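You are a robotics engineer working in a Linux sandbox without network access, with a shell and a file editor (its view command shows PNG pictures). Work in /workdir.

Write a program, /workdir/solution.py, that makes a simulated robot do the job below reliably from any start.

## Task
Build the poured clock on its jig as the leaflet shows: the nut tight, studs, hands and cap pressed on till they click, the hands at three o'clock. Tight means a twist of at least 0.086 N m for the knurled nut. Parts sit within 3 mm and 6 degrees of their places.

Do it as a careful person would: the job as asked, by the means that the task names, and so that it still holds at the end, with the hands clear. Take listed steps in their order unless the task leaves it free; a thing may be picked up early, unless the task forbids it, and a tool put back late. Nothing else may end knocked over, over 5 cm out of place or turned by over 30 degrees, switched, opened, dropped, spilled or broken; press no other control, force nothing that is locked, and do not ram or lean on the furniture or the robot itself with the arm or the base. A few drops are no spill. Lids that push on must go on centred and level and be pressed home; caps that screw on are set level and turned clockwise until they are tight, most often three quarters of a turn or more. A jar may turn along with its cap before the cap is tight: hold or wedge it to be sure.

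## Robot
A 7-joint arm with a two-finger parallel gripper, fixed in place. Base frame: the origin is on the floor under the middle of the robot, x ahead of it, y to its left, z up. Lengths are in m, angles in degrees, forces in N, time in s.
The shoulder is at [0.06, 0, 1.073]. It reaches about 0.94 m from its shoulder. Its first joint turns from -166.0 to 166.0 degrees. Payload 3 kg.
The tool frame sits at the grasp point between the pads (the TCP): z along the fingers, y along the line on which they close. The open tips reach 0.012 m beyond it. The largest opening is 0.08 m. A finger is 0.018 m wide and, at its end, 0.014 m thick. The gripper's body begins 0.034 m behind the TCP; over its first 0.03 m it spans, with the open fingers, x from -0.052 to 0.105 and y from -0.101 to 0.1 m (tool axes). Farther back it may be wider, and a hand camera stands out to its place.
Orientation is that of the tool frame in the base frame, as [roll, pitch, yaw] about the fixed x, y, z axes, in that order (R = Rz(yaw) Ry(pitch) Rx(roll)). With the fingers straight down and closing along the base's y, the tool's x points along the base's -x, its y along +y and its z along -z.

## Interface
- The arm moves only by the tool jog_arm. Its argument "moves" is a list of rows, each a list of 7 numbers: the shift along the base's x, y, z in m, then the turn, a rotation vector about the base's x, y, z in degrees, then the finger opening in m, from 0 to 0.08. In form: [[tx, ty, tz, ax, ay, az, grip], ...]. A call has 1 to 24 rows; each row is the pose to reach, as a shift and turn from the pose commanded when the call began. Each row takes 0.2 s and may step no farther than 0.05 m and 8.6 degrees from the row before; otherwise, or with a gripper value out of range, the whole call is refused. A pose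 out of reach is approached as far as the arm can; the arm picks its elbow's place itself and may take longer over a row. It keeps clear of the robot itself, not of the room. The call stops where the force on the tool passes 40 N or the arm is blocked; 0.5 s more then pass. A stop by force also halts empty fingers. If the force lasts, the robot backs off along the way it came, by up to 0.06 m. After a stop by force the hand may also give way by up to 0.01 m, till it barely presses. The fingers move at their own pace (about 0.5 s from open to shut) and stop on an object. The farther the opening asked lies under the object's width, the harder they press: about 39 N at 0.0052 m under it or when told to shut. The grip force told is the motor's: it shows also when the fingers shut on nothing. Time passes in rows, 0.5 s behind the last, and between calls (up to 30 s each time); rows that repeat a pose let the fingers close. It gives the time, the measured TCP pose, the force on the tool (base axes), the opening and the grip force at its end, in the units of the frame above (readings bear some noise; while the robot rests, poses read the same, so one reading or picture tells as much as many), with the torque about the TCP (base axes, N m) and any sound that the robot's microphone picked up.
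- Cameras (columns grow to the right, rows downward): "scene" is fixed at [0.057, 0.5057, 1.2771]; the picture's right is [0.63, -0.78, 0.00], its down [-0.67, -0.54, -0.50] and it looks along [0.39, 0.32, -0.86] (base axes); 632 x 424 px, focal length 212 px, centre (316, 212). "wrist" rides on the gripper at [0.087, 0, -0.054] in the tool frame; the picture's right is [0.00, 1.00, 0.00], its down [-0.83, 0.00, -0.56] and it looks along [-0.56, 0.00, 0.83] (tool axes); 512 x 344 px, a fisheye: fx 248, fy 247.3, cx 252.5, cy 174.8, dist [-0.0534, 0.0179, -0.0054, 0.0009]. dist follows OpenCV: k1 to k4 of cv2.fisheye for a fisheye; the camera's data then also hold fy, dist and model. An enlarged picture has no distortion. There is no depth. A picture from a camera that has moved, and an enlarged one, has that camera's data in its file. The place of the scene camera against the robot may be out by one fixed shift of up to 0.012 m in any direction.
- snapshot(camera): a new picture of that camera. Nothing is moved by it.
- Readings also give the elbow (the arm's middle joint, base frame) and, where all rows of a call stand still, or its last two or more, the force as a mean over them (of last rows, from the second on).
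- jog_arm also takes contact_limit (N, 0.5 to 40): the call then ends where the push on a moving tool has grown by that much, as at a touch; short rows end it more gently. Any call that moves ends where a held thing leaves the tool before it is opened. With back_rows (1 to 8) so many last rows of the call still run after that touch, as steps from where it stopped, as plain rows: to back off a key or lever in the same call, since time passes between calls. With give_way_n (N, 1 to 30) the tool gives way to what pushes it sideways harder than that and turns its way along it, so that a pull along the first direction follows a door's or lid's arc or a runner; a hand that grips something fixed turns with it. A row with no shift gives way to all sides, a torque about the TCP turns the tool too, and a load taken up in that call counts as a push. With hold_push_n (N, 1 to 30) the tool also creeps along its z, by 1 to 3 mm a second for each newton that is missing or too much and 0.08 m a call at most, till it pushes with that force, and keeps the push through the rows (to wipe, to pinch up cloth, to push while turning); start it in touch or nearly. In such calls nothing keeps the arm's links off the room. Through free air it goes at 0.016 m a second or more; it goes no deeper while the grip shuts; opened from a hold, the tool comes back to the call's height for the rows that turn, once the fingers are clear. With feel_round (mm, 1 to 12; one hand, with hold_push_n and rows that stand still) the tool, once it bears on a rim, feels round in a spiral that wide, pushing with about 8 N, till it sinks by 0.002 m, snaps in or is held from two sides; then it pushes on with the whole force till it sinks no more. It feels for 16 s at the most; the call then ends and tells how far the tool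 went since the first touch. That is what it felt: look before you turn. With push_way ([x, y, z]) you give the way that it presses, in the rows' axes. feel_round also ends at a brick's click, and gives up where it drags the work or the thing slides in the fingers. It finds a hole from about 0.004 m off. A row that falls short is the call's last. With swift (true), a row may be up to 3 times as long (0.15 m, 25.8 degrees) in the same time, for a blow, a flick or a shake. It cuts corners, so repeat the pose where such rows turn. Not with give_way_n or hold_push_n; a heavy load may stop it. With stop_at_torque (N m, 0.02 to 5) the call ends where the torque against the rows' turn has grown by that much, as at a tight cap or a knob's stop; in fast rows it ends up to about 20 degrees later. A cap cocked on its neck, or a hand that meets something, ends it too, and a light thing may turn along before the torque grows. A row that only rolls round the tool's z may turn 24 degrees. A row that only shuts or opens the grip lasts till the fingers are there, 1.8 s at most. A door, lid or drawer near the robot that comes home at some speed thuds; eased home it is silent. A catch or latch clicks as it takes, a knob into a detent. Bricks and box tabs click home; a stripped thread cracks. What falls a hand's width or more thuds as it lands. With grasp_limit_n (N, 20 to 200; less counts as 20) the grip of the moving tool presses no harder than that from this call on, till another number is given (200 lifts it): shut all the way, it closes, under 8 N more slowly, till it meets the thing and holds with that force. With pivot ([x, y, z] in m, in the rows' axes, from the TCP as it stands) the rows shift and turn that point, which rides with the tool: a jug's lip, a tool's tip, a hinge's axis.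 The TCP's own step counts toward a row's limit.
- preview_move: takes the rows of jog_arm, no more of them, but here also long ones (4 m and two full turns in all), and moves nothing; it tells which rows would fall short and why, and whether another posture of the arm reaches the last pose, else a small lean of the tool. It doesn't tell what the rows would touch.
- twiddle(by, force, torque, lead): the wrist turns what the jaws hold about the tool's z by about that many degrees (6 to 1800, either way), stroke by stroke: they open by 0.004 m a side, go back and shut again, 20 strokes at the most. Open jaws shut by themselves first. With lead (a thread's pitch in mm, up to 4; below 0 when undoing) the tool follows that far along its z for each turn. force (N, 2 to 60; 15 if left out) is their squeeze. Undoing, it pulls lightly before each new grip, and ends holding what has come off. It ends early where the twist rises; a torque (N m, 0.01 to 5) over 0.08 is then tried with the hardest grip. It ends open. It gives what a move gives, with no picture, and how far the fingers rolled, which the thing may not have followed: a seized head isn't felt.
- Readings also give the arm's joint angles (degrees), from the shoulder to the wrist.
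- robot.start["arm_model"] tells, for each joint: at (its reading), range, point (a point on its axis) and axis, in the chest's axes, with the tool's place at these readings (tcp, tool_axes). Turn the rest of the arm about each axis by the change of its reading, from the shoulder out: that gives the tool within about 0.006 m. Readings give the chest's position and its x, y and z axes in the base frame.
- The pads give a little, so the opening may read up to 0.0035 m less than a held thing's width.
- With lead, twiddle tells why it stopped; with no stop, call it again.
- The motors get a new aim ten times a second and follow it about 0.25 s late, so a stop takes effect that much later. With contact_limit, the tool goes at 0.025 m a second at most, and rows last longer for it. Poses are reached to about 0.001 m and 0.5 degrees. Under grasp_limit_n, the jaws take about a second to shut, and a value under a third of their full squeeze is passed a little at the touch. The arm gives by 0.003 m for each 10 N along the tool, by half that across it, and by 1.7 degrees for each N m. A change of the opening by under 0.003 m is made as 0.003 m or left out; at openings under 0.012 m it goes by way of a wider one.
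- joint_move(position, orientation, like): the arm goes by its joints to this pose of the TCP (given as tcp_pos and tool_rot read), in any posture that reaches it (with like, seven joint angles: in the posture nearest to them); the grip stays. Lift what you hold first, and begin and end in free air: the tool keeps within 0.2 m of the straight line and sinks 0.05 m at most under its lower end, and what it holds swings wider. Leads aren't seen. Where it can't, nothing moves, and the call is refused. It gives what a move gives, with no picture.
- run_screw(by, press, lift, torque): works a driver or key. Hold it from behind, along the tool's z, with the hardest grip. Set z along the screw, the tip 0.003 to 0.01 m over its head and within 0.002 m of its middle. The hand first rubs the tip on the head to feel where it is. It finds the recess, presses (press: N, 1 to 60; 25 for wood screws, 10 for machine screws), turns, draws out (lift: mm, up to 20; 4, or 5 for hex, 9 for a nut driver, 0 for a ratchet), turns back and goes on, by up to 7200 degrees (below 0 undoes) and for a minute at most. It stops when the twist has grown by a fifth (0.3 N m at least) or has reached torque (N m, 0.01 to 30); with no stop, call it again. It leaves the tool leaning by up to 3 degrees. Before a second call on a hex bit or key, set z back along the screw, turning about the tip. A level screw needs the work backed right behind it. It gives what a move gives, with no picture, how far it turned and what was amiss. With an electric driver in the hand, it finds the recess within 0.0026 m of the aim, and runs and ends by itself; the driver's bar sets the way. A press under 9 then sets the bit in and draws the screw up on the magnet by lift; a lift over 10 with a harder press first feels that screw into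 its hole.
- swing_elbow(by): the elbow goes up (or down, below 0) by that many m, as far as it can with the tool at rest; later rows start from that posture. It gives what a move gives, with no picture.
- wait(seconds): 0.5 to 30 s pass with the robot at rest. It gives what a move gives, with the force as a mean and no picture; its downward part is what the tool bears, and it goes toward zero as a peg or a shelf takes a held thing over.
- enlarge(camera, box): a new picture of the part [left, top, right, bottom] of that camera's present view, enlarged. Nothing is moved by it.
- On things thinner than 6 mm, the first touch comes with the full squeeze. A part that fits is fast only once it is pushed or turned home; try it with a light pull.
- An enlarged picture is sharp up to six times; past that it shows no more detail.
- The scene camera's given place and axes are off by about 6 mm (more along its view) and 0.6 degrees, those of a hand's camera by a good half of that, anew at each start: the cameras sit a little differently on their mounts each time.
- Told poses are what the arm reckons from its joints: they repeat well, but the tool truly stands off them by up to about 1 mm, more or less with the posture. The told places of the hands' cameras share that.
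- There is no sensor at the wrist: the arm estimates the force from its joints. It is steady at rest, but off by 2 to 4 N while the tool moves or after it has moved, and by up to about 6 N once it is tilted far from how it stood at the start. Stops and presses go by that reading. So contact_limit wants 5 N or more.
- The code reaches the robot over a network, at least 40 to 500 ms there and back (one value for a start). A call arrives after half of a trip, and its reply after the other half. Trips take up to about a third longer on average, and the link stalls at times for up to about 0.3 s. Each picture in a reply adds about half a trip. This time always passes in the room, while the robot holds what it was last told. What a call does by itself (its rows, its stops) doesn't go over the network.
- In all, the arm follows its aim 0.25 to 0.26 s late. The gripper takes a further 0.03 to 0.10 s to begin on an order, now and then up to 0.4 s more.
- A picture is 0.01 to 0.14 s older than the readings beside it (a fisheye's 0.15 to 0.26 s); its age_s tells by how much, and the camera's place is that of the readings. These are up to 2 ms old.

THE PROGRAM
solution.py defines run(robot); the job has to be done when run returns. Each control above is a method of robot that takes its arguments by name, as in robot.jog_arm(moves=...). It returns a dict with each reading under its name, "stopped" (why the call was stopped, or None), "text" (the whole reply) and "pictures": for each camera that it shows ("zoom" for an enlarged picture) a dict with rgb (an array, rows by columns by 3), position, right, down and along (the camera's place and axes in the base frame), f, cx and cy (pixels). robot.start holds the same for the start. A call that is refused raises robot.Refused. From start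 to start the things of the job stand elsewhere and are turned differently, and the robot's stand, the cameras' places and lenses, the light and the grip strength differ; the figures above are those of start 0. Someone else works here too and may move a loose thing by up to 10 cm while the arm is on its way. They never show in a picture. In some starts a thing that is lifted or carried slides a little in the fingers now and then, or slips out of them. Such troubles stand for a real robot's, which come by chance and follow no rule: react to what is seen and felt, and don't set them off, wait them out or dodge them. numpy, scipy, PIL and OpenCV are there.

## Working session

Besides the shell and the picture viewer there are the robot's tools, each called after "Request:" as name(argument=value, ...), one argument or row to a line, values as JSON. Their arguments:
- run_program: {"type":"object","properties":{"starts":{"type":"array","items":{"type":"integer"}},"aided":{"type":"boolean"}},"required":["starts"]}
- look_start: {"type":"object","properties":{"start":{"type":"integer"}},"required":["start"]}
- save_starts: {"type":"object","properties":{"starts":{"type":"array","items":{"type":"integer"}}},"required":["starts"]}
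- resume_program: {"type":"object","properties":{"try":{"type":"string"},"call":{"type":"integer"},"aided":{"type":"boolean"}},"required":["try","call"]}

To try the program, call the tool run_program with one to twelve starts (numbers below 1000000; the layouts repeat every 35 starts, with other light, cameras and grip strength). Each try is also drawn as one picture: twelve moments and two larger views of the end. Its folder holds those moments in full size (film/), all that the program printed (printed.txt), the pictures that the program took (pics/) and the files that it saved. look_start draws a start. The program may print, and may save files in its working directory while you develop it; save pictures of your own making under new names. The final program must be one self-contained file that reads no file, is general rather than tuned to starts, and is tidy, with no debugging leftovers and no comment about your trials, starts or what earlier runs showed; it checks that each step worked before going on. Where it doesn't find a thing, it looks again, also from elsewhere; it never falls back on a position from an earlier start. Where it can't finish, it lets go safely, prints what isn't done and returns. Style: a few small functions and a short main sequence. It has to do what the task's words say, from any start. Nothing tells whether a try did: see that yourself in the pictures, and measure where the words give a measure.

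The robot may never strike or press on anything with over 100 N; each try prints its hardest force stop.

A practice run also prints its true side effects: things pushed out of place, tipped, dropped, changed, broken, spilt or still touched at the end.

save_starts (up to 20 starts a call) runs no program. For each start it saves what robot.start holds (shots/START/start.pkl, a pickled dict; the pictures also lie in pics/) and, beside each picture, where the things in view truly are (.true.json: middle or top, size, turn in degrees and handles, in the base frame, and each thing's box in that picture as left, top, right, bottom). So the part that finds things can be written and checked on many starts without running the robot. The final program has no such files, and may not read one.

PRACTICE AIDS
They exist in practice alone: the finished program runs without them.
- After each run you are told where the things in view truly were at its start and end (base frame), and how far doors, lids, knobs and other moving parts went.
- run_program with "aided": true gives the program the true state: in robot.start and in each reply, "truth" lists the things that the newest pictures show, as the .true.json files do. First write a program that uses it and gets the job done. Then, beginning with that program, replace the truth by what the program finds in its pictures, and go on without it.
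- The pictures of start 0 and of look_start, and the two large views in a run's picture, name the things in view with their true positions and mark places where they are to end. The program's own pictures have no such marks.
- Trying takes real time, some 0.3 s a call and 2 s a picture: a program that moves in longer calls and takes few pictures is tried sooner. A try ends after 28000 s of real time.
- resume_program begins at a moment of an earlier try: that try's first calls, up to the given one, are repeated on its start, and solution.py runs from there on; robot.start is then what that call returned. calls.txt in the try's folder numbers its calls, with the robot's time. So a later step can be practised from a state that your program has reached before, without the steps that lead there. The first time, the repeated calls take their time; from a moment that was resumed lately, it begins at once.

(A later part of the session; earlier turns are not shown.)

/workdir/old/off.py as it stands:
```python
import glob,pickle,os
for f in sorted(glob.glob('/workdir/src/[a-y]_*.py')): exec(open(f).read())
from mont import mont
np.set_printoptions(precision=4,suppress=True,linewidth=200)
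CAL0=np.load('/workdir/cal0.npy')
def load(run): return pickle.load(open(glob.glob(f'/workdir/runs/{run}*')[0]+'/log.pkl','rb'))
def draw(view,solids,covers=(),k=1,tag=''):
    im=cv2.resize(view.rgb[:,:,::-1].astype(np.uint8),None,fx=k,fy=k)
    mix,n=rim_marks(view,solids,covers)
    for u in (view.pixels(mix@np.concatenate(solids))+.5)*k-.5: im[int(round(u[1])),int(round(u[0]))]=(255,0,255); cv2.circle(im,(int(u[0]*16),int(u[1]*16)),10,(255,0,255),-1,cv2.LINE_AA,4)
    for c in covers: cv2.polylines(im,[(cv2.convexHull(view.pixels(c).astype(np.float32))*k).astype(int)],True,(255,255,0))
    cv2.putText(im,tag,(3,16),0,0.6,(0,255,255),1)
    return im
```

```bash
cd /workdir; cat src/d_find.py
```

```text
# ---------------------------------------------------------------- looking for things

SPOTS = [(0.0, 0.06), (0.27, 0.06), (0.27, -0.12), (0.0, -0.12), (-0.25, -0.12), (-0.25, 0.04)]
SPREAD = np.array([0.002, 0.002, 0.003, 1.5, 1.5, 4.0])
LOOSE = np.array([0.003, 0.003, 0.005, 20.0, 20.0, 6.0])


class Bench:
    """The arm and its camera, with what is known of the work."""

    def __init__(self, robot):
        self.arm = Arm(robot)
        self.eye = Eye(self.arm)
        self.jig = self.spindle = self.face = self.held = self.left_at = None
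        self.surveys, self.fitted, self.sag = {}, [], 0.0

    def look(self, point, radius, height=0.15, lean=20, pitch=0, side=0.0, turn=0):
        """A picture of a point's surroundings, seen from this high and lean degrees off the vertical."""
        yaw = self.jig.yaw + 90 + turn
        sight = UP - np.tan(np.radians(lean)) * unit(yaw) + side / height * unit(yaw - 90)
        axes = tool_axes(yaw, pitch)
        for rise in np.arange(height, height + 0.2, 0.01):
            tool = within_reach(Pose(point + rise * sight - axes @ self.eye.mount.pos, axes), point)
            if self.arm.is_clear(tool):
                break
        self.arm.travel(tool)
        return self.eye.zoom(point, radius)

    def way_out(self, point):
        """The level direction away from the face, for a point that lies low by its edge; else zeros."""
        face = self.arm.things.get('face', UP[None])
        near = face[(flat(face - point) < 0.025) & (face[:, 2] > point[2] + 0.012)]
        return unit(bearing(point - near.mean(axis=0))) if len(near) else np.zeros(3)

    def stereo(self, point, radius):
        """Two pictures of a point, from a side where the face does not hide it."""
        way = self.way_out(point)
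        turn = np.clip(wrap(bearing(way) - self.jig.yaw + 35) + 55, -80, 190) if way.any() else 0
        return [self.look(point, radius, lean=33 if way.any() else 20, side=side, turn=turn) for side in (-0.04, 0.04)]

    def survey(self, spot):
        self.surveys[spot] = self.look(self.jig @ [*spot, 0.755], 0.2, height=0.36, lean=3, pitch=20)
        self.arm.straighten()

    def is_loose(self, point):
        return all(flat(point - place) > 0.01 for place in self.fitted)

    def sightings(self, spot, kind, z=0.755):
        """(score, pose) of what looks like a loose thing of this kind in the last survey from a spot."""
        view, middle, found = self.surveys[spot], self.jig @ [*spot, z], []
        face, leaflet = (self.arm.things.get(name, UP[None]) for name in ('face', 'leaflet'))
        painted = view.pixels(face), view.pixels(leaflet)
        for score, pose in matches([view], kind, middle, 0.22, max(kind.margin / 3, kind.size / 27), kind.postures):
            on_face, on_leaflet = (flat(pixels - view.pixels(pose.pos)).min() < 8 for pixels in painted)
            if on_face and kind is not FACE:
                ray = view.camera.pos - pose.pos
                score, pose = 0.85 * score, pose + ray * (face[0, 2] + kind.top - z) / ray[2]
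            if np.abs((pose.pos - middle) @ self.jig.axes).max() < 0.18 and not on_leaflet and self.is_loose(pose.pos):
                found.append((score, pose))
        return sorted(found, key=lambda sighting: -sighting[0])

    def search(self, kind, z=0.755):
        """Yields what may be the kind. It looks anew from each spot, the most promising first."""
        def promise(spot):
            return max([score for score, _ in self.sightings(spot, kind, z)], default=0)

        tried = []
        for least in (0.55, 0.25):
            for spot in sorted(self.surveys, key=promise, reverse=True):
                with suppress(Trouble):
                    self.survey(spot)
                for score, pose in self.sightings(spot, kind, z)[:4]:
                    if score > least and all(np.linalg.norm(pose.pos - place) > 0.008 for place in tried):
                        tried.append(pose.pos)
                        yield pose


def find_jig(bench):
    """Takes the jig from the scene camera's picture, then its nest from close by."""
    for attempt in range(3):
        scene = bench.arm.robot.snapshot(camera='scene')['pictures']['scene']
        plates = matches([View(scene, camera_pose(scene))], PLATE, at_height(SHOULDER, PLATE_TOP), 0.85, 0.006, PLATE.postures)
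        for _, plate in plates[attempt:attempt + 1]:
            bench.jig = level(plate.pos, bearing(plate.pos - SHOULDER) - 105)
            view = bench.look(plate.pos, 0.18, height=0.34, lean=3, pitch=20)
            for score, nest in matches([view], NEST, at_height(plate.pos, NEST_TOP), 0.09, 0.002, NEST.postures)[:1]:
                if score > 0.3:
                    return place_jig(bench, nest)
    raise Trouble('the jig was not found')


def place_jig(bench, nest):
    bench.jig = level(at_height(nest.pos, 0), nest.yaw)
    plate = grid((-0.085, 0.085), (-0.1, 0.09), PLATE_TOP, 0.006).reshape(-1, 3)
    lugs = grid((-0.105, 0.105), (-0.016, 0.006), TABLE + 0.007, 0.005).reshape(-1, 3)
    bench.arm.things['jig'] = bench.jig @ np.concatenate([plate, lugs, np.concatenate(POSTS)[::3] + NEST_TOP * UP])


def measure_jig(bench):
    guess = bench.jig + NEST_TOP * UP
    views = [bench.look(guess.pos, 0.1, height=0.22, lean=5, pitch=20, turn=turn) for turn in (0, 90)]
    nest, quality = best([fit(views, NEST, guess + shift, [0.004, 0.004, 0.0005, 0.01, 0.01, 2], (0.005, 0.003, 0.001, 0.0006))
                          for shift in around(0, 0.008, 0.004).reshape(-1, 3)])
    if quality < 0.5:
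        raise Trouble('the nest does not show where it should')
    place_jig(bench, nest)


def find_leaflet(bench):
    """The leaflet leans back from a foot line behind the jig, and ends where the table shows again."""
    postures = [turned(0, 0, bench.jig.yaw + yaw) for yaw in range(-14, 15)]
    feet = matches([bench.surveys[SPOTS[0]]], LEAFLET_FOOT, bench.jig @ [0, 0.19, TABLE], 0.055, 0.002, postures)
    foot, ends = feet[0][1] if feet else bench.jig @ Pose([0, 0.15, TABLE]), []
    for side in (-1, 1):
        strip = grid((0, 0.4), (0.006, 0.014), 0.014, 0.004) * [side, 1, 1]
        shares = np.max([NOT_TABLE.share(*view.tones(foot @ strip)).mean(axis=0) for view in bench.surveys.values()], axis=0)
        ends.append(strip[0, np.argmax(shares < 0.5) - 1, 0])
    slope = grid(ends, (0, 0.2), 0, 0.008).reshape(-1, 3)
    bench.arm.things['leaflet'] = foot @ (slope + slope[:, 1:2] / 0.72 * UP)


def face_points(face):
    points = grid((-0.11, 0.11), (-0.11, 0.1), 0, 0.005).reshape(-1, 3)
    hulls = [cv2.convexHull(half[:, :2].astype(np.float32)) for half in HALVES]
    top = [p for p in points if any(cv2.pointPolygonTest(hull, tuple(p[:2]), True) > -0.001 for hull in hulls)]
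    return face @ np.concatenate([top, *HALVES])


def ring_pose(views, guess):
    """The face's pose by the white rings round its twelve holes."""
    postures = [turned(0, 0, guess.yaw + yaw) for yaw in (-3, -1.5, 0, 1.5, 3)]
    for _, rough in matches(views, RINGS, guess.pos, 0.015, 0.001, postures, np.arange(-3, 4) * 0.003)[:1]:
        pose, quality = fit(views, RINGS, rough, [0.002, 0.002, 0.003, 1, 1, 1], (0.0015, 0.0008, 0.0005))
        if quality > 0.6:
            return pose
    raise Trouble('the face does not show where it should')


def find_face(bench):
    """The face on its rest, by its outline."""
    for rough in bench.search(FACE, REST_TOP + 0.008):
        view = bench.look(rough.pos, 0.13, height=0.26, lean=5, pitch=20)
        for _, rough in matches([view], FACE, rough.pos, 0.03, 0.003, FACE.postures)[:1]:
            face, quality = fit([view], FACE, rough, [0.005, 0.005, 0.004, 0.01, 0.01, 4], (0.006, 0.003, 0.0015))
            if quality > 0.25:
                face = level(at_height(face.pos, REST_TOP + 0.008), face.yaw)
                bench.arm.things['face'] = face_points(face)
                return face
    raise Trouble('the face was not found')


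def calibrate(bench):
    """Finds how the camera truly sits on the hand, from the face's rings seen from all sides."""
    face, eye = find_face(bench), bench.eye
    views = [bench.look(face.pos, 0.075, *stand) for stand in (
        (0.16, 20, 0, 0, -60), (0.21, 0, 20, 0, 0), (0.15, 20, 0, -0.06, 0), (0.15, 20, 0, 0.06, 0), (0.14, 25, 0, 0, 60), (0.17, 20, 0, 0, 140))]
    seen = [view.pixels(ring_pose([view], face) @ HOURS) for view in views]

    def gaps(v):
        mount, marks = eye.told.nudged(v[:6]), face.nudged([v[6], v[7], 0, 0, 0, v[8]]) @ HOURS
        errors = [(lens(view.picture, (view.tool @ mount).inverse() @ marks) - uv) / view.picture['f'] for view, uv in zip(views, seen)]
        return np.concatenate([np.ravel(errors), v[:3] / 10, v[3:6] / 1000])

    solved = least_squares(gaps, np.zeros(9), x_scale=[0.001] * 3 + [0.3] * 3 + [0.001, 0.001, 1])
    if np.std(solved.fun) > 0.003:
        raise Trouble('the face moved between the pictures')
    eye.mount = eye.told.nudged(solved.x[:6])


def tab_side(views, movement):
    """The movement's pose with its y axis toward the tab."""
    poses = [movement @ Pose(axes=axes) for axes in all_round(90)]
    return max(poses, key=lambda pose: fit(views, TAB_HOLE, pose, [0.001, 0.001, 0.002, 0.01, 0.01, 0.01], (0.0015, 0.0008))[1])


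def best_fit(views, kind, rough):
    """The pose near a rough one that suits the pictures best; one that leans has to suit them clearly better."""
    fits = [fit(views, kind, rough, SPREAD)]
    if kind.tipped and fits[0][1] < 0.9:
        fits += [fit(views, kind, rough @ Pose(axes=axes), SPREAD * [1, 1, 1, 1, 1, 3], (0.003, 0.002, 0.001, 0.0006))
                 for axes in all_round(30)]
    fits = [(level(pose.pos, pose.yaw), quality) for pose, quality in fits]
    if not kind.tipped and fits[0][1] < 0.85:
        for lean in (0, 0), (25, 0), (-25, 0), (0, 25), (0, -25):
            pose, quality = fit(views, kind, rough.nudged([0, 0, 0, *lean, 0]), LOOSE, np.linspace(0.005, 0.0006, 6))
            fits.append((pose, quality - 0.15))
    return best(fits)


def stands_on_its_head(stud):
    """Tells it from the stud's height, or from the peg that shows where its plain top should be."""
    tops = [view.tones(around(stud.pose @ [0, 0, stud.kind.top], 0.003, 0.0003))[2] for view in stud.views]
    roughness = min(np.std(top - ndimage.gaussian_filter(top, 4)) for top in tops)
    return stud.pose.tilt() < 15 and (stud.pose.pos[2] < TABLE + 0.0075 or roughness > stud.kind.plain)


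def examine(bench, kind, point):
    """The part that stands or lies near a point, if it is more like this kind than like any other."""
    views, parts = bench.stereo(point, kind.size + 0.025), []
    for shape in [shape for shape in PARTS if shape.colour is kind.colour]:
        step = max(shape.margin / 5, shape.size / 35)
        roughs = [rough for _, rough in matches(views, shape, point, 0.015, step, shape.postures, np.arange(-4, 7) * 0.004)]
        for rough in [rough for rough in roughs if bench.is_loose(rough.pos) or flat(rough.pos - point) < 0.004][:1]:
            pose, quality = best_fit(views, shape, rough)
            pose = tab_side(views, pose) if kind is MOVEMENT else pose
            parts.append(Record(kind=shape, pose=pose, views=views, quality=quality - 0.04 * bool(shape.tipped)))
    part = max(parts, key=lambda part: part.quality, default=None)
    if not part or part.quality < 0.55 or part.kind.name != kind.name:
        return None
    if hasattr(part.kind, 'plain') and stands_on_its_head(part):
        part.kind, part.pose = on_its_head(part.kind), level(part.pose.pos - 0.0008 * UP)
    return part


def find(bench, kind, goal):
    """A loose part of this kind. After trouble it may be at its goal, or near where the hand left it."""
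    left_at, bench.left_at = bench.left_at, None
    first = []
    if left_at is not None:
        bench.survey(tuple((bench.jig.inverse() @ left_at)[:2]))
        first = [Pose(goal)] if flat(left_at - goal) < 0.02 else []
    for sighting in chain(first, bench.search(kind)):
        with suppress(Trouble):
            part = examine(bench, kind, sighting.pos)
            if part:
                return part
    raise Trouble(f'no {kind.name} was found')


def on_wood(view, point):
    return WOOD.share(*view.tones(point + disc(0.012, 0)[None])).mean() > 0.6


def on_lugs(bench, points):
    """Tells which points lie in the band across the jig that holds its two flat grey lugs."""
    return np.all(np.abs((bench.jig.inverse() @ points)[..., :2] + [0, 0.005]) < [0.11, 0.016], axis=-1)


def free_rack_hole(bench):
    """An empty hole in the rack, one toward its front if it may be."""
    for middle in (0.2, -0.03), (0.2, -0.09), (0.2, 0.05):
        view = bench.look(bench.jig @ [*middle, RACK_TOP], 0.14, height=0.25, lean=3, pitch=20)
        holes = matches([view], RACK_HOLE, bench.jig @ [*middle, RACK_TOP], 0.12, 0.001, RACK_HOLE.postures)
        places = [bench.jig.inverse() @ hole.pos for score, hole in holes if score > 0.42 and on_wood(view, hole.pos)]
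        for place in sorted([place for place in places if 0.125 < place[0] < 0.28], key=lambda place: place[1]):
            guess = Pose(bench.jig @ place)
            hole, quality = fit(bench.stereo(guess.pos, 0.02), RACK_HOLE, guess, [0.002, 0.002, 0.001, 0.01, 0.01, 0.01])
            if quality > 0.55 and abs(hole.pos[2] - RACK_TOP) < 0.002:
                return at_height(hole.pos, RACK_TOP)
    raise Trouble('the rack shows no free hole')


def open_spot(bench):
    """A place on the table in front of the jig where no part lies."""
    spots = [bench.jig @ [x, -0.175, TABLE] for x in (0, -0.05, 0.05, -0.1)]
    view = bench.look(spots[0], 0.13, height=0.25, lean=3, pitch=20)
    tones = [view.tones(around(spot, 0.03, 0.002)) for spot in spots]
    return spots[np.argmin([round(50 * (GOLD.share(*there) + WHITE.share(*there)).mean()) for there in tones])]


def clutter(bench, part):
    """Points on the wood and the other parts that the pictures show beside a part."""
    points = []
    for z, colours in ((RACK_TOP, [WOOD]), (part.pose.pos[2] + 0.003, [GOLD, WHITE])):
        plane = around(at_height(part.pose.pos, z), 0.035, 0.0015)
        taken = np.min([sum(colour.share(*view.tones(plane)) for colour in colours) for view in part.views], axis=0) > 0.6
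        points += list(plane[ndimage.binary_opening(taken) & ~on_lugs(bench, plane)])
    for view, solid in product(part.views, part.kind.solids):
        hull = cv2.convexHull(view.pixels(part.pose @ solid).astype(np.float32))
        points = [p for p in points if cv2.pointPolygonTest(hull, tuple(view.pixels(p)), True) < -5]
    return np.reshape(points, (-1, 3))
```

```bash
cd /workdir; cat src/b_see.py; cat x_drop2.py; cat lg.sh; cat mk.sh; cat edit1.py
```

```text
# ---------------------------------------------------------------- pictures

def lens(picture, v):
    """Pixels of points that are given in the camera's axes."""
    if picture.get('model') == 'fisheye':
        side = flat(v) + 1e-12
        angle = np.minimum(np.arctan2(side, v[..., 2]), 1.5)
        scale = angle * np.polyval([*picture['dist'][::-1], 1], angle ** 2) / side
    else:
        scale = 1 / np.maximum(v[..., 2], 1e-4)
    focal, middle = [picture['f'], picture.get('fy', picture['f'])], np.array([picture['cx'], picture['cy']])
    return v[..., :2] * scale[..., None] * focal + middle - 0.5


def camera_pose(picture):
    axes = np.array([picture['right'], picture['down'], picture['along']]).T
    return Pose(picture['position'], Rotation.from_matrix(axes).as_matrix())


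def table_tones(image):
    """The table is the greenest thing in sight."""
    lit = image[image[..., 2] > 4]
    return np.median(lit[lit[:, 0] < np.percentile(lit[:, 0], 2) + 0.06], axis=0) * [1, 1, 0]


class View:
    """A picture as tones: redness and blueness against the table's colour, and brightness."""

    def __init__(self, picture, camera, table=None):
        self.picture, self.camera = picture, camera
        red, green, blue = np.log(cv2.GaussianBlur(picture['rgb'].astype(np.float32), (0, 0), 0.6) + 8).transpose(2, 0, 1)
        self.image = np.dstack([red - green, blue - green, green])
        self.table = table_tones(self.image) if table is None else table
        self.image -= self.table

    def pixels(self, points):
        return lens(self.picture, self.camera.inverse() @ points)

    def sample(self, uv):
        return cv2.remap(self.image, uv.astype(np.float32), None, cv2.INTER_LINEAR, borderValue=(0, 0, 4.8)).transpose(2, 0, 1)

    def tones(self, points):
        return self.sample(self.pixels(points))


def ramp(value, zero, one):
    return np.clip((value - zero) / (one - zero), 0, 1)


# For each colour: how well tones suit it, and a measure that drops across a thing's outline.
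GOLD = Record(share=lambda r, b, y: ramp(b, -0.3, -0.5) * ramp(y, 3.6, 3.9),
              shade=lambda r, b, y: 0.5 * r - np.maximum(b, -0.6))
WHITE = Record(share=lambda r, b, y: ramp(b - r, -0.32, -0.22) * ramp(r, 0.06, 0.13) * ramp(y, 4.3, 4.6),
               shade=lambda r, b, y: 2 * np.minimum(r, b - r + 0.35) + 0.5 * y)
CREAM = Record(share=lambda r, b, y: ramp(y + b, 4.6, 4.9) * ramp(r, 0.03, 0.1), shade=lambda r, b, y: y + b)
BLACK = Record(share=lambda r, b, y: ramp(y, 4.6, 4.3) * ramp(r, 0.03, 0.1), shade=lambda r, b, y: -y)
SOOT = Record(share=lambda r, b, y: ramp(y, 4.7, 4.2) * ramp(b - r, -0.35, -0.25) * ramp(r, 0.03, 0.1), shade=BLACK.shade)
DARK = Record(share=lambda r, b, y: ramp(y - ndimage.uniform_filter(y, 15), 0, -0.9), shade=BLACK.shade)
BRIGHT = Record(shade=lambda r, b, y: y)
UNLIKE_OUTSIDE = Record(shade=lambda r, b, y: np.abs(y - y[:, -2:-1]) + 2 * np.abs(r - r[:, -2:-1]))
WOOD = Record(share=lambda r, b, y: ramp(b - r, -0.22, -0.32) * ramp(y, 4.2, 4.5))
NOT_TABLE = Record(share=lambda r, b, y: ramp(np.hypot(r, b), 0.07, 0.14))
WOOD_ON_TABLE = Record(share=lambda *tones: WOOD.share(*tones) + NOT_TABLE.share(*tones) / 2)


class Eye:
    """The camera on the hand."""

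    def __init__(self, arm):
        self.arm, self.table = arm, None
        self.optics = arm.robot.start['pictures']['wrist']
        self.told = self.mount = arm.pose.inverse() @ camera_pose(self.optics)

    def enlarge(self, box):
        picture = self.arm.robot.enlarge(camera='wrist', box=[int(b) for b in box])['pictures']['zoom']
        tool = Pose(self.arm.pose.pos, camera_pose(picture).axes @ self.told.axes.T)
        view = View(picture, tool @ self.mount, self.table)
        self.table, view.tool = view.table, tool
        return view

    def zoom(self, point, radius):
        """An enlarged picture of the surroundings of a point."""
        ring = point + radius * unit(np.arange(0, 360, 30.0))
        uv = lens(self.optics, (self.arm.pose @ self.mount).inverse() @ ring)
        size = np.array(self.optics['rgb'].shape[1::-1])
        middle, half = np.clip((uv.min(0) + uv.max(0)) / 2, 20, size - 20), max(np.ptp(uv, axis=0).max() / 2, 20)
        return self.enlarge(np.clip([middle - half, middle + half], 0, size).ravel())


# ---------------------------------------------------------------- finding shapes

def around(point, radius, step):
    return point + grid((-radius, radius), (-radius, radius), 0, step)


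def footprint(kind, axes, step):
    """A kernel that gives 1 where the kind's colour fills its outline from above, and not the margin."""
    margin = round(kind.margin / step)
    half = int(kind.size / step) + margin + 2
    inside = np.zeros((2 * half + 1, 2 * half + 1), np.uint8)
    for value, solids in ((1, kind.solids), (0, kind.holes)):
        for solid in solids:
            corners = ((solid @ axes.T)[:, :2] / step + half) * 16
            cv2.fillConvexPoly(inside, cv2.convexHull(corners.astype(np.int32)), value, shift=4)
    rim = cv2.dilate(inside, cv2.getStructuringElement(cv2.MORPH_ELLIPSE, (2 * margin + 1,) * 2)) - inside
    return (inside / inside.sum() - rim / rim.sum()).astype(np.float32)


def matches(views, kind, point, radius, step, postures, heights=(0,)):
    """(score, pose) of the places round a point that look like the kind, best first."""
    kernels = np.array([footprint(kind, axes, step) for axes in postures])
    half = kernels.shape[1] // 2
    planes = [around(point + z * UP, radius + half * step, step) for z in heights]
    seen = np.float32([np.mean([kind.colour.share(*view.tones(plane)) for view in views], axis=0) for plane in planes])
    scores = np.stack([fftconvolve(seen, kernel[None, ::-1, ::-1], 'valid', axes=(1, 2)) for kernel in kernels], 1)
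    tops, found = scores.max(axis=(0, 1)), []
    for row, column in np.argwhere((tops == ndimage.maximum_filter(tops, 2 * half // 3)) & (tops > 0.25)):
        height, posture = divmod(scores[..., row, column].argmax(), len(postures))
        found.append((tops[row, column], Pose(planes[height][row + half, column + half], postures[posture])))
    return sorted(found, key=lambda match: -match[0])


def outline(view, solids):
    """Marks along the solids' joint outline in a picture: their weights on all corners, and their normals."""
    pixels = [view.pixels(solid).astype(np.float32) for solid in solids]
    hulls = [cv2.convexHull(uv, returnPoints=False)[:, 0] for uv in pixels]
    firsts = np.cumsum([0] + [len(solid) for solid in solids])
    size = np.array(view.image.shape[1::-1])
    weights, normals = [], []
    for k, (corners, a) in enumerate(zip(pixels, hulls)):
        b = np.roll(a, -1)
        sides = corners[b] - corners[a]
        ends = np.cumsum(flat(sides))
        spots = np.linspace(0, ends[-1], int(np.clip(ends[-1] / 4, 24, 300)), endpoint=False)
        side = np.searchsorted(ends, spots, side='right')
        share = 1 - (ends[side] - spots) / flat(sides)[side]
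        uv = corners[a[side]] + share[:, None] * sides[side]
        free = np.all((uv > 3) & (uv < size - 4), axis=1)
        for other in set(range(len(solids))) - {k}:
            hull = pixels[other][hulls[other]]
            free &= [cv2.pointPolygonTest(hull, (x, y), True) < -2 for x, y in uv.tolist()]
        mix = np.zeros((len(spots), firsts[-1]))
        mix[np.arange(len(spots)), firsts[k] + a[side]] = 1 - share
        mix[np.arange(len(spots)), firsts[k] + b[side]] = share
        weights.append(mix[free])
        normals.append((sides[side] / flat(sides)[side, None] @ [[0, -1], [1, 0]])[free])
    return np.concatenate(weights), np.concatenate(normals)


def trace(view, kind, pose, reach):
    """The edges that a picture shows within reach of the outline of a kind in this pose."""
    mix, normals = outline(view, [pose @ solid for solid in kind.solids])
    if not len(mix):
        return None
    marks = mix @ np.concatenate(kind.solids)
    scale = (view.camera.inverse() @ pose @ marks)[:, 2] / view.picture['f']
    across = np.linspace(-1, 1, 41)
    steps = across * np.maximum(reach / scale, 3)[:, None]
    uv = view.pixels(pose @ marks)
    lines = uv[:, None] + steps[..., None] * normals[:, None]
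    strips = [view.sample(lines + shift * normals[:, None, ::-1] * [1, -1]) for shift in (-1.5, 0, 1.5)]
    drop = -ndimage.gaussian_filter1d(kind.colour.shade(*np.mean(strips, axis=0)), 1.5, axis=1, order=1) * (1 - across ** 2 / 2)
    near = np.abs(np.arange(41) - drop.argmax(1)[:, None]) < 5
    peak = np.maximum(drop - drop.max(1, keepdims=True) / 2, 0) * near + 1e-12
    found = uv + normals * ((peak * steps).sum(1) / peak.sum(1))[:, None]
    return Record(view=view, marks=marks, found=found, pull=normals * scale[:, None], contrast=ramp((drop * near).sum(1), 0, 0.15))


def fit(views, kind, guess, spread, reaches=(0.003, 0.001, 0.0006)):
    """The pose whose outline suits the pictures, and the share of that outline which they show.

    spread tells how far the pose may stray from the guess along and about its own axes. A seventh value
    lets the pictures disagree as they would if the camera were slightly turned on its mount."""
    def pose_in(view, trial):
        return guess.nudged(trial[:6] * spread) + 0.01 * trial[6] * np.cross(UP, view.camera.pos - middle)

    def gaps(trial):
        return np.concatenate([((t.view.pixels(pose_in(t.view, trial) @ t.marks) - t.found) * t.pull).sum(1) for t in traces])

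    values, middle = np.zeros(7), np.mean([view.camera.pos for view in views], axis=0)
    for reach in reaches:
        traces = list(filter(None, [trace(view, kind, pose_in(view, values), reach) for view in views]))
        if not traces:
            return guess, 0.0
        contrast, gap, change = np.concatenate([t.contrast for t in traces]), gaps(values), np.zeros(7)
        slopes = np.array([(gaps(values + d) - gap) * 100 for d in np.eye(7) / 100]).T
        for leeway in reach * np.array([1, 0.5, 0.3, 0.2, 0.15, 0.15]):
            trust = (contrast / (1 + ((gap + slopes @ change) / leeway) ** 2) ** 2)[:, None] * slopes / 0.0005 ** 2
            change = -np.linalg.solve(trust.T @ slopes + np.eye(7), trust.T @ gap + values)
        values = values + change
    pixel = np.concatenate([flat(t.pull) for t in traces])
    return guess.nudged(values[:6] * spread), np.mean(contrast * (np.abs(gaps(values)) < 0.00025 + pixel))


def best(fits):
    return max(fits, key=lambda found: found[1])

# ---- stress test: studs are strewn round the jig first, and parts are let fall in transit
import random
DROP=Record(todo=None,now=None,rng=None)
def strew(b):
    r=DROP.rng=random.Random(int(abs(b.jig.pos[0]*1e6)+abs(b.jig.pos[1]*1e7))); arm=b.arm
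    DROP.todo=['white stud','white stud','white stud','gold stud']+r.sample(['rubber washer','brass washer','nut','movement'],2)+r.sample(['hour hand','minute hand','cap'],2)
    say('drops',DROP.todo); DEV.dropped=True
    for kind in r.sample([GOLD_STUD,WHITE_STUD,WHITE_STUD],2):
        try:
            p=b.jig@np.array([r.uniform(0.08,0.135),r.uniform(-0.1,0.1),0.785]); part=find(b,kind,p)
            if part.kind.tipped: continue
            take(b,part,*choose_grip(b,part,any_turn(p))); ferry(b,Pose(p+0.01*UP,arm.aim.axes)); say('STREW',kind.name,np.round(b.jig.inverse()@p,3)); release(b); arm.rise()
        except Trouble as t: say('strew failed',t); let_go(b); b.left_at=None
def _ferry_before(b,goal):
    who=sys._getframe(2).f_code.co_name; stack=[f.name for f in traceback.extract_stack()]
    if DROP.todo and who=='lower' and b.held.kind.name in DROP.todo and not b.held.kind.tipped and 'clear_studs' not in stack and 'stand_up' not in stack and not DEV.dropped:
        DROP.todo.remove(b.held.kind.name); DROP.now=b; DEV.dropped=True
_wrap('ferry',before=_ferry_before)
_persist=persist
def persist(b,step,*d):
    DEV.dropped=False; DEV.lost=0
    try: return _persist(b,step,*d)
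    except Trouble as t:
        if step.__name__ in('set_stud','clear_studs') or (step.__name__=='set_hand' and d[0] is not HOUR_HAND): print('GAVE UP',t)
        else: raise
_go=Arm.go
def _go2(s,poses,grip):
    b=DROP.now
    if b is None: return _go(s,poses,grip)
    DROP.now=None; k=DROP.rng.randrange(2,max(len(poses)-1,3)); w=b.held.width+0.005
    steps=[(p,w if k<=i<k+4 else grip) for i,p in enumerate(poses+poses[-1:]*4)][:k+6]
    say('DROP',b.held.kind.name,'at',np.round(b.jig.inverse()@poses[k].pos,3))
    s.follow(steps); s.follow([(s.aim,grip)]*4); s.settle(); raise Trouble('(dropped)')
Arm.go=_go2
_find=find
def find(b,kind,goal):
    if DEV.lost>=2: raise Trouble('(skipped search)')
    try: return _find(b,kind,goal)
    except Trouble: DEV.lost+=1; raise
STEPS.insert(1,('strew',strew))
_pr=print
def print(*a):
    if '(dropped)' in str(a) or 'skipped' in str(a): say('!!',*a)
    else: _pr(*a)
#!/bin/sh
# condensed log
d=$(ls -d runs/$1 runs/$1_* 2>/dev/null | head -1); f=$d/log.txt; [ -f $f ] || f=$d/printed.txt
grep -v "fit grasp .* \[[0-9]*\] \|fit free_rack\|fit on_spindle" $f | sed -e 's/moved \[[^]]*\] [0-9.]*//; s/; the commanded pose.*//; s/  */ /g; s/jog_arm //; s/stopped in //' | cut -c1-${2:-150}
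#!/bin/sh
cat src/[a-y]_*.py > final.py; cat final.py devlib.py $1 > solution.py; python3 -c "import ast;ast.parse(open('/workdir/solution.py').read())"; wc -l final.py
import re
def sub(path, old, new, count=1):
    s=open(path).read()
    assert old in s, (path, old[:60])
    open(path,'w').write(s.replace(old,new,count))
def block(path, start, end, new):
    s=open(path).read(); i=s.index(start); j=s.index(end,i) if end else len(s)
    open(path,'w').write(s[:i]+new+s[j:])
A,B,C,D,E,F=[f'/workdir/src/{n}.py' for n in 'a_base b_see c_kit d_find e_handle f_steps'.split()]
```

```bash
cd /workdir; ./lg.sh 042_start82 200 | awk -F'[][ ]' '$2>=280 && $2<=340' | head -70
```

```text
[280 598] !! put_washer: (dropped)
[282 601] == put_washer rubber washer real 755 cpu 54
[290 616] fit examine rubber washer 0 [89, 90] [0.3058 0.5317 0.7511] yaw 10.0 tilt 59.6 q 0.85 | true [-0.8 -0.7 0.9] yaw 101.0 tilt 60 z [0.736, 0.768]
[290 616] grip at [ 0.09 -0.043 0.751] yaw -84 lean 60 shift -5 tips -3.0 w 0.028 clear [ -2. 17. 43. 50. 108.] over -203
[292 624] fit grasp rubber washer [89, 90, 91] [0.3051 0.5314 0.7522] yaw 10.0 tilt 59.8 q 0.71 | true [-0.1 -0.4 -0.2] yaw 101.0 tilt 60 z [0.736, 0.768]
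[293 627] # [0.3311, 0.5058, 0.7783] F [-1.7, -2.6, -1.1] w 0.0363 row 4: touch
[293 627] !! put_washer: the fingers met something
[295 630] == put_washer rubber washer real 787 cpu 58
[304 646] fit examine rubber washer 0 [94, 95] [0.3054 0.5315 0.7519] yaw 10.8 tilt 59.8 q 0.84 | true [-0.4 -0.5 0.1] yaw 101.0 tilt 60 z [0.736, 0.768]
[304 646] grip at [ 0.09 -0.043 0.752] yaw -84 lean 52 shift 0 tips -2.7 w 0.028 clear [-5. -8. 10. 17. 75.] over -211
[306 655] fit grasp rubber washer [94, 95, 96] [0.3052 0.5313 0.752 ] yaw 10.9 tilt 59.8 q 0.95 | true [-0.2 -0.3 0. ] yaw 101.0 tilt 60 z [0.736, 0.768]
[307 658] # [0.3254, 0.5112, 0.7756] F [-2.4, -2.3, -0.1] w 0.0363 row 6: touch
[307 658] !! put_washer: the fingers met something
[309 662] == put_washer rubber washer real 823 cpu 62
[317 676] fit examine rubber washer 0 [99, 100] [0.3056 0.5316 0.7511] yaw 9.9 tilt 59.6 q 0.83 | true [-0.6 -0.6 0.9] yaw 101.0 tilt 60 z [0.736, 0.768]
[317 676] grip at [ 0.09 -0.043 0.751] yaw -84 lean 60 shift -5 tips -3.0 w 0.028 clear [-4. -7. 7. 14. 72.] over -203
[320 686] fit grasp rubber washer [99, 100, 101] [0.305 0.5314 0.7521] yaw 9.9 tilt 59.7 q 0.80 | true [-0. -0.4 -0.1] yaw 101.0 tilt 60 z [0.736, 0.768]
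[321 689] # [0.329, 0.5074, 0.7774] F [-2.8, -1.8, 2.2] w 0.0363 row 4: touch
[321 689] !! put_washer: the fingers met something
[323 693] == put_washer rubber washer real 864 cpu 66
[326 700] straighten [19.7, 37.2, 52.6, 85.0, -19.8, 90.4, 29.2] [52.9, 26.6, 7.6, 85.5, 2.1, 87.7, 14.9]
[332 710] fit examine rubber washer 0 [104, 105] [0.3055 0.5314 0.7521] yaw 10.4 tilt 59.9 q 0.85 | true [-0.5 -0.4 -0.1] yaw 101.0 tilt 60 z [0.736, 0.768]
[332 710] grip at [ 0.09 -0.043 0.752] yaw -84 lean 52 shift 0 tips -2.7 w 0.028 clear [-5. -8. 10. 17. 75.] over -211
[335 721] fit grasp rubber washer [104, 105, 106] [0.3051 0.5312 0.7525] yaw 10.2 tilt 59.9 q 0.95 | true [-0.1 -0.2 -0.5] yaw 101.0 tilt 60 z [0.736, 0.768]
[336 724] # [0.3235, 0.5123, 0.7742] F [-1.0, -0.5, -0.2] w 0.0363 row 7: touch
[336 724] !! put_washer: the fingers met something
[338 728] !! Stopped at the rubber washer: put_washer failed again and again. Not done: the rubber washer, the face, seating the face, the brass washer, the nut, tightening the nut, finding the holes,
[340 732] end real 906 cpu 71
```

```bash
cd /workdir; cat sv.py; cat devlib.py | head -120; cat w1.py
```

```text
# sv.py cols size RUN:n,n,n RUN:n-n ...
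import sys
exec(open('/workdir/off.py').read())
ims=[]
for a in sys.argv[3:]:
    r,ns=a.split(':'); R=Run(r)
    for x in ns.split(','):
        lo,_,hi=x.partition('-')
        ims+=[R.pic(n) for n in range(int(lo),int(hi or lo)+1)]
sheet(ims,int(sys.argv[1]),int(sys.argv[2]))


# ================= development hooks
import pickle,sys,traceback,time
T0=time.time()
np.set_printoptions(precision=4,suppress=True,linewidth=200)
DEV=Record(step=0,n=0,pic=0,t=0,truth=[],bench=None,views=[])
KNOWN={'time_s','tcp_pos','tool_rot','force','moment','opening','grip_force','joint angles','elbow','stopped','text','pictures','truth','mean force','chest position','chest axes',"joints allow a turn about the tool's z of",'arm_model','stops so far'}
_print=print
def say(*a):
    with open('log.txt','a') as f: _print(f'[{DEV.n} {DEV.t:.0f}]',*a,*([f'real {time.time()-T0:.0f} cpu {time.process_time():.0f}'] if a[0] in('==','end') else []),file=f)
def print(*a): say('!!',*a); _print(f'[{DEV.n}]',' '.join(map(str,a))[:110])
class Spy:
    def __init__(s,robot): 
        s._r=robot; s.start=dict(robot.start); s.Refused=robot.Refused
        if 'wrist' not in s.start.get('pictures',{}): s.start['pictures']=robot.snapshot(camera='wrist')['pictures']
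        s.start.setdefault('arm_model',{'range':[0]*6+[[-209,119]]})
    def __getattr__(s,k):
        f=getattr(s._r,k)
        def g(**kw):
            r=f(**kw); DEV.n+=1; DEV.t=r.get('time_s',DEV.t)
            if r.get('truth') is not None: DEV.truth=r['truth']
            x={k:v for k,v in r.items() if k not in KNOWN and not k.startswith('stopped in')}
            if k not in('snapshot','enlarge') and (r['stopped'] or x or kw.get('contact_limit',0)>30): say('   #',k,r.get('tcp_pos'),'F',r.get('force'),'w',r.get('opening'),(r['stopped'] or '').replace('the force on the tool changed by as much as was asked','touch')[:70],x or '')
            return r
        return g
def _wrap(name,before=None,after=None):
    f=globals()[name]
    def g(*a,**k):
        if before: before(*a,**k)
        r=f(*a,**k)
        if after: after(r,*a,**k)
        return r
    g.__name__=name; globals()[name]=g
_enl=Eye.enlarge
def _enlarge(s,box):
    v=_enl(s,box); DEV.pic+=1; v.n=DEV.pic; fr=sys._getframe(1); names=[]
    while fr and len(names)<3:
        if fr.f_code.co_name not in('g','zoom','look','stereo','<listcomp>','persist'): names.append(fr.f_code.co_name)
        fr=fr.f_back
    p=dict(v.picture); p['rgb']=cv2.imencode('.jpg',p['rgb'],[cv2.IMWRITE_JPEG_QUALITY,95,cv2.IMWRITE_JPEG_SAMPLING_FACTOR,cv2.IMWRITE_JPEG_SAMPLING_FACTOR_444])[1]
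    with open('views.pkl','ab') as f: pickle.dump(dict(n=v.n,call=DEV.n,tag='/'.join(names),picture=p,camera=(v.camera.pos,v.camera.axes),tool=(v.tool.pos,v.tool.axes),table=v.table,truth=DEV.truth),f)
    return v
Eye.enlarge=_enlarge
def _truth(kind,pose):
    c=[x for x in DEV.truth if kind.name.split()[0] in x['name'] and kind.name.split()[-1] in x['name'] and flat(np.array(x['centre'])-pose.pos)<0.04]
    if not c: return ''
    x=min(c,key=lambda x:flat(np.array(x['centre'])-pose.pos)); return f"| true {np.round((np.array(x['centre'])-pose.pos)*1e3,1)} yaw {x['yaw']} tilt {x['tilt']} z {x['foot_top_z']}"
def _fit(r,views,kind,guess,*a):
    who=sys._getframe(2).f_code.co_name
    if who.startswith('<') or who=='best_fit': return
    d=guess.inverse()@r[0]
    with open('fits.pkl','ab') as f: pickle.dump(dict(who=who,views=[v.n for v in views],kind=kind.name,solids=kind.solids,guess=(guess.pos,guess.axes),pose=(r[0].pos,r[0].axes),q=r[1]),f)
    say('  fit',who,kind.name+(f'({kind.tipped})' if kind.tipped else ''),[v.n for v in views],r[0].pos,f'yaw {r[0].yaw:.1f} tilt {r[0].tilt():.1f} q {r[1]:.2f} moved',np.round((r[0].pos-guess.pos)*1e3,1),f'{guess.apart(r[0])[1]:.1f}',_truth(kind,r[0]))
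_wrap('fit',after=_fit)
def _best(r,views,kind,guess):
    if r[1]<0.55: return
    with open('fits.pkl','ab') as f: pickle.dump(dict(who='examine',views=[v.n for v in views],kind=kind.name,solids=kind.solids,guess=(guess.pos,guess.axes),pose=(r[0].pos,r[0].axes),q=r[1]),f)
    say('  fit examine',kind.name,kind.tipped,[v.n for v in views],r[0].pos,f'yaw {r[0].yaw:.1f} tilt {r[0].tilt():.1f} q {r[1]:.2f}',_truth(kind,r[0]))
_wrap('best_fit',after=_best)
def _grip(r,bench,part,goals):
    g,w=r; t=part.pose@g
    say('  grip at',np.round(bench.jig.inverse()@part.pose.pos,3),'yaw',round(wrap(attitude(t)[2]-bench.jig.yaw-90)),'lean',round(flat(attitude(t))),'shift',round(g.inverse().pos[0]*1e3),'tips',round((g@[0,0,TIPS])[2]*1e3,1),'w',round(w,4),'clear',np.round(clearances(t,w+PLAY,np.array([p for p in np.concatenate([bench.arm.obstacles(),clutter(bench,part)]) if p[2]>t.pos[2]-TIPS-0.0005]))*1e3),'over',round(overreach(t)*1e3))
_wrap("take",before=lambda b,part,g,w:_grip((g,w),b,part,None))
_wrap('take_aim',after=lambda r,b,*a:say('  held',b.held.hold.pos*1e3,'w',b.arm.opening,b.arm.reply['grip_force'],'aim-pose',(b.arm.aim.pos-b.arm.pose.pos)*1e3,[round(x) for x in b.arm.reply['joint angles']]))
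_wrap('lower',after=lambda r,b,*a:say('  lowered: tool-goal',(b.arm.pose.pos-r.pos)*1e3,'F',b.arm.reply['force']))
_wrap('press',after=lambda r,arm,t:say('  pressed',r,(arm.pose.pos-t.pos)*1e3))
_wrap('touch',after=lambda r,*a:say('  touch',round(r*1e3,1)))
_wrap('on_spindle',after=lambda r,b,k,g:say('  on_spindle',k.name,r and ((r.pose.pos-g.pos)*1e3,round(wrap(r.pose.yaw-g.yaw),1),round(fit(r.views,k,r.pose,SPREAD)[1],2),_truth(k,r.pose))))
_wrap('calibrate',after=lambda r,b:say('  mount',(b.eye.told.inverse()@b.eye.mount).pos*1e3,b.eye.told.apart(b.eye.mount)[1]))
_wrap('find_leaflet',after=lambda r,b:say('  leaflet',b.jig.inverse()@b.arm.things['leaflet'][[0,-1]].ravel()[[0,1,2]].reshape(3),len(b.arm.things['leaflet'])/26*.008))
_wrap('guide',after=lambda r,arm,*a:say('  guide',[round(x) for x in arm.reply['joint angles']],arm.reply['force'],arm.opening))
def _state(b):
    S=lambda p:None if p is None else (p.pos.tolist(),p.axes.tolist())
    with open('states.pkl','ab') as f: pickle.dump(dict(call=DEV.n,jig=S(b.jig),face=S(b.face),spindle=b.spindle,mount=S(b.eye.mount),told=S(b.eye.told),table=b.eye.table,things=b.arm.things,fitted=b.fitted,sag=b.sag,step=DEV.step),f)
for _n in ('look_round','clear_studs','stand_up','seat_movement','put_washer','lay_face','seat_face','measure_face','start_nut','tighten_nut','set_stud','measure_dial','set_hand','set_cap'):
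    _wrap(_n,before=lambda b,*a,_n=_n:(say('==',_n,*[getattr(x,'name',x if isinstance(x,int) else '') for x in a]),_state(b)))
def _relink():
    for i,s in enumerate(STEPS): STEPS[i]=tuple(globals()[x.__name__] if callable(x) else x for x in s)
_relink()
_run=run
def run(robot):
    try: _run(Spy(robot))
    except Exception: traceback.print_exc(file=sys.stdout)
    say('end')
_str=Arm.straighten
def _straighten(s):
    j=s.reply['joint angles']; _str(s)
    if abs(j[2])>45: say('  straighten',j,s.reply['joint angles'])
Arm.straighten=_straighten
import sys
exec(open('/workdir/off.py').read())
R=Run(sys.argv[1])
b=R.bench(-1)
seen=[]
for n,r in R.raw.items():
    for x in r['truth']:
        if sys.argv[2] in x['name']:
            p=np.round(b.jig.inverse()@np.array(x['centre']),3)
            if all(np.linalg.norm(q-p)>0.004 for q in seen) and p[2]<0.78:
                print(n,r['call'],x['name'],p,x['tilt'],x['yaw']); seen.append(p)
```

```bash
cd /workdir; for a in "99 367 406" "86 1048 1089" "98 1093 1144" "87 235 300" "90 165 250" "100 120 195"; do set -- $a; echo "== $1"; ./lg.sh 042_start$1 170 | awk -F'[][ ]' -v a=$2 -v b=$3 '$2>=a-6 && $2<=b' | grep "fit examine\|grip at\|#" | head -9; done
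```

```text
== 99
[364 609] fit examine brass washer 0 [120, 121] [0.3218 0.3031 0.7484] yaw -0.1 tilt 0.0 q 1.00 | true [-0.8 -0.1 0.6] yaw -56.0 tilt 180 z [0.748, 0.75]
[364 609] grip at [ 0.363 -0.143 0.748] yaw 45 lean 16 shift 4 tips -0.8 w 0.02 clear [-7. 8. 30. 37. 95.] over -402
[367 623] # [0.3218, 0.3037, 0.7625] F [1.2, 0.5, -0.8] w 0.0282 row 14: touch
[377 635] fit examine brass washer 0 [125, 126] [0.322 0.3034 0.7478] yaw -0.0 tilt 0.0 q 1.00 | true [-1. -0.4 1.2] yaw -56.0 tilt 180 z [0.748, 0.75]
[377 635] grip at [ 0.363 -0.143 0.748] yaw 45 lean 16 shift 0 tips -0.8 w 0.02 clear [-7. 7. 31. 38. 96.] over -330
[380 648] # [0.3215, 0.3073, 0.7624] F [1.8, -0.6, -0.4] w 0.0282 row 14: touch
[390 659] fit examine brass washer 0 [130, 131] [0.3219 0.3032 0.7483] yaw 0.0 tilt 0.0 q 1.00 | true [-0.9 -0.2 0.7] yaw -56.0 tilt 180 z [0.748, 0.75]
[390 659] grip at [ 0.363 -0.143 0.748] yaw 45 lean 16 shift 4 tips -0.8 w 0.02 clear [-7. 8. 30. 37. 95.] over -401
[393 672] # [0.3218, 0.3033, 0.7626] F [1.1, 0.7, -1.3] w 0.0281 row 14: touch
== 86
[1045 2139] fit examine cap 0 [292, 293] [0.5674 0.195 0.7906] yaw 0.0 tilt 0.0 q 0.77 | true [0.6 1. 0.4] yaw 128.0 tilt 0 z [0.785, 0.796]
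[1045 2139] grip at [ 0.055 -0.017 0.791] yaw -15 lean 0 shift 0 tips -2.0 w 0.012 clear [-0. 15. 20. 30. 85.] over -245
[1048 2150] # [0.568, 0.1954, 0.8107] F [-0.5, -0.6, 1.4] w 0.02 row 10: touch
[1058 2160] fit examine cap 0 [297, 298] [0.5685 0.196 0.7895] yaw -0.1 tilt 0.0 q 0.74 | true [0.5 1. 1.5] yaw 128.0 tilt 0 z [0.785, 0.796]
[1058 2160] fit examine cap 90 [297, 298] [0.5676 0.1953 0.7918] yaw -134.3 tilt 0.0 q 0.56 | true [ 1.4 1.7 -0.8] yaw 128.0 tilt 0 z [0.785, 0.796]
[1058 2160] grip at [ 0.054 -0.016 0.79 ] yaw -15 lean 0 shift 0 tips -2.0 w 0.012 clear [-4. 9. 19. 28. 84.] over -243
[1061 2170] # [0.5689, 0.196, 0.8102] F [-3.4, 0.1, 1.7] w 0.0198 row 10: touch
[1073 2184] fit examine cap 0 [303, 304] [0.5687 0.1958 0.7903] yaw -0.1 tilt 0.0 q 0.63 | true [0.3 1.2 0.7] yaw 128.0 tilt 0 z [0.785, 0.796]
[1073 2184] grip at [ 0.054 -0.016 0.79 ] yaw -15 lean 0 shift 0 tips -2.0 w 0.012 clear [-5. 10. 19. 29. 84.] over -243
== 98
[1090 2355] fit examine white stud 0 [312, 313] [0.3892 0.5651 0.747 ] yaw 0.0 tilt 0.0 q 0.71 
[1090 2355] fit examine hour hand 0 [312, 313] [0.3902 0.566 0.7435] yaw 42.7 tilt 0.0 q 0.82 
[1090 2355] fit examine minute hand 0 [312, 313] [0.3903 0.5662 0.7428] yaw 42.7 tilt 0.0 q 0.96 
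[1090 2355] fit examine white stud 90 [312, 313] [0.3901 0.5659 0.7458] yaw 43.3 tilt 0.0 q 0.59 
[1090 2355] fit examine white stud 57 [312, 313] [0.3904 0.5659 0.7474] yaw 31.8 tilt 0.0 q 0.75 
[1090 2355] grip at [ 0.126 -0.008 0.743] yaw -2 lean 0 shift -5 tips -2.5 w 0.014 clear [-8. -6. -7. 9. 36.] over -131
[1093 2364] # [0.3871, 0.5625, 0.775] F [0.1, -5.4, 2.3] w 0.0228 row 7: touch
[1107 2386] fit examine white stud 0 [319, 320] [0.3893 0.5649 0.7467] yaw 0.0 tilt 0.0 q 0.73 
[1107 2386] fit examine hour hand 0 [319, 320] [0.3903 0.5659 0.7433] yaw 42.3 tilt 0.0 q 0.79 
== 87
[231 465] fit examine gold stud 0 [78, 79] [0.3496 0.6169 0.7495] yaw 15.8 tilt 66.2 q 0.62 | true [-2.6 1.1 1.5] yaw -71.0 tilt 110 z [0.74, 0.763]
[231 465] fit examine gold stud 90 [78, 79] [0.3496 0.6158 0.7515] yaw 145.0 tilt 0.0 q 0.63 | true [-2.6 2.2 -0.5] yaw -71.0 tilt 110 z [0.74, 0.763]
[231 465] fit examine gold stud 50 [78, 79] [0.3499 0.6167 0.7496] yaw -20.7 tilt 0.0 q 0.64 | true [-2.9 1.3 1.4] yaw -71.0 tilt 110 z [0.74, 0.763]
[237 476] grip at [ 0.111 -0.002 0.75 ] yaw 50 lean 25 shift 0 tips -0.0 w 0.015 clear [-0. 2. 3. 9. 9.] over -32
[240 484] # [0.3458, 0.6278, 0.7754] F [-0.6, -0.6, 0.9] w 0.0238 row 8: touch
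[248 495] fit examine gold stud 0 [85, 86] [0.3496 0.6168 0.7491] yaw 15.8 tilt 66.1 q 0.65 | true [-2.6 1.2 1.9] yaw -71.0 tilt 110 z [0.74, 0.763]
[248 495] fit examine gold stud 90 [85, 86] [0.3497 0.6157 0.7511] yaw 145.0 tilt 0.0 q 0.62 | true [-2.7 2.3 -0.1] yaw -71.0 tilt 110 z [0.74, 0.763]
[248 495] fit examine gold stud 50 [85, 86] [0.3498 0.6167 0.7496] yaw -20.7 tilt 0.0 q 0.64 | true [-2.8 1.3 1.4] yaw -71.0 tilt 110 z [0.74, 0.763]
[254 506] grip at [ 0.111 -0.002 0.749] yaw 27 lean 20 shift -5 tips -1.5 w 0.015 clear [-4. -0. 5. 12. 21.] over -37
== 90
[159 264] fit examine white stud 0 [58, 59] [0.3921 0.4994 0.7478] yaw -8.6 tilt 46.6 q 0.69 | true [ 0.9 1.6 -1.8] yaw -7.0 tilt 58 z [0.735, 0.756]
[159 264] fit examine white stud 90 [58, 59] [0.392 0.5007 0.7475] yaw 6.7 tilt 0.0 q 0.60 | true [ 1. 0.3 -1.5] yaw -7.0 tilt 58 z [0.735, 0.756]
[159 264] fit examine white stud 57 [58, 59] [0.3923 0.4993 0.7473] yaw 73.3 tilt 0.0 q 0.88 | true [ 0.7 1.7 -1.3] yaw -7.0 tilt 58 z [0.735, 0.756]
[167 276] grip at [ 0.125 -0.005 0.747] yaw 88 lean 8 shift -3 tips -4.8 w 0.0162 clear [-4. 6. 24. 12. 53.] over -174
[170 284] # [0.3938, 0.5003, 0.7684] F [1.2, -0.7, 2.2] w 0.0244 row 9: touch
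[178 295] fit examine white stud 0 [66, 67] [0.3921 0.499 0.7478] yaw -8.9 tilt 56.7 q 0.76 | true [ 0.9 2. -1.8] yaw -7.0 tilt 58 z [0.735, 0.756]
[178 295] fit examine white stud 90 [66, 67] [0.3928 0.501 0.7461] yaw -108.4 tilt 0.0 q 0.61 | true [ 0.2 -0. -0.1] yaw -7.0 tilt 58 z [0.735, 0.756]
[178 295] fit examine white stud 57 [66, 67] [0.3921 0.499 0.7477] yaw 75.1 tilt 0.0 q 0.92 | true [ 0.9 2. -1.7] yaw -7.0 tilt 58 z [0.735, 0.756]
[186 306] grip at [ 0.125 -0.005 0.748] yaw 90 lean 8 shift -3 tips -4.8 w 0.0162 clear [-4. 6. 23. 13. 53.] over -175
== 100
[118 202] fit examine gold stud 0 [41, 42] [0.3276 0.6032 0.7509] yaw -0.2 tilt 0.0 q 0.99 | true [-0.6 -1.2 -2.9] yaw 156.0 tilt 0 z [0.74, 0.756]
[118 202] fit examine gold stud 50 [41, 42] [0.3277 0.603 0.7505] yaw 88.1 tilt 0.0 q 0.78 | true [-0.7 -1. -2.5] yaw 156.0 tilt 0 z [0.74, 0.756]
[124 210] grip at [0.106 0.073 0.751] yaw 45 lean 0 shift -5 tips -1.5 w 0.015 clear [ 1. 11. 21. 28. 45.] over -128
[127 217] # [0.3277, 0.5978, 0.7708] F [0.6, 0.4, 2.5] w 0.0229 row 10: touch
[135 226] fit examine gold stud 0 [48, 49] [0.3277 0.6032 0.7511] yaw -0.3 tilt 0.0 q 0.99 | true [-0.7 -1.2 -3.1] yaw 156.0 tilt 0 z [0.74, 0.756]
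[135 226] fit examine gold stud 50 [48, 49] [0.3275 0.6033 0.751 ] yaw 3.5 tilt 0.0 q 0.77 | true [-0.5 -1.3 -3. ] yaw 156.0 tilt 0 z [0.74, 0.756]
[141 235] grip at [0.106 0.073 0.751] yaw 120 lean 8 shift 0 tips -1.2 w 0.015 clear [-1. 9. 23. 18. 55.] over -127
[144 244] # [0.3254, 0.6037, 0.7719] F [-0.3, 1.1, 3.0] w 0.0227 row 10: touch
[152 255] fit examine gold stud 0 [55, 56] [0.3276 0.6031 0.751 ] yaw -0.3 tilt 0.0 q 0.99 | true [-0.6 -1.1 -3. ] yaw 156.0 tilt 0 z [0.74, 0.756]
```

```bash
cd /workdir; python3 sv.py 4 380 042_start82:89 042_start99:120 042_start86:292 042_start98:312 042_start87:78 042_start90:58 042_start100:41,42
```

```text
(no output)
```

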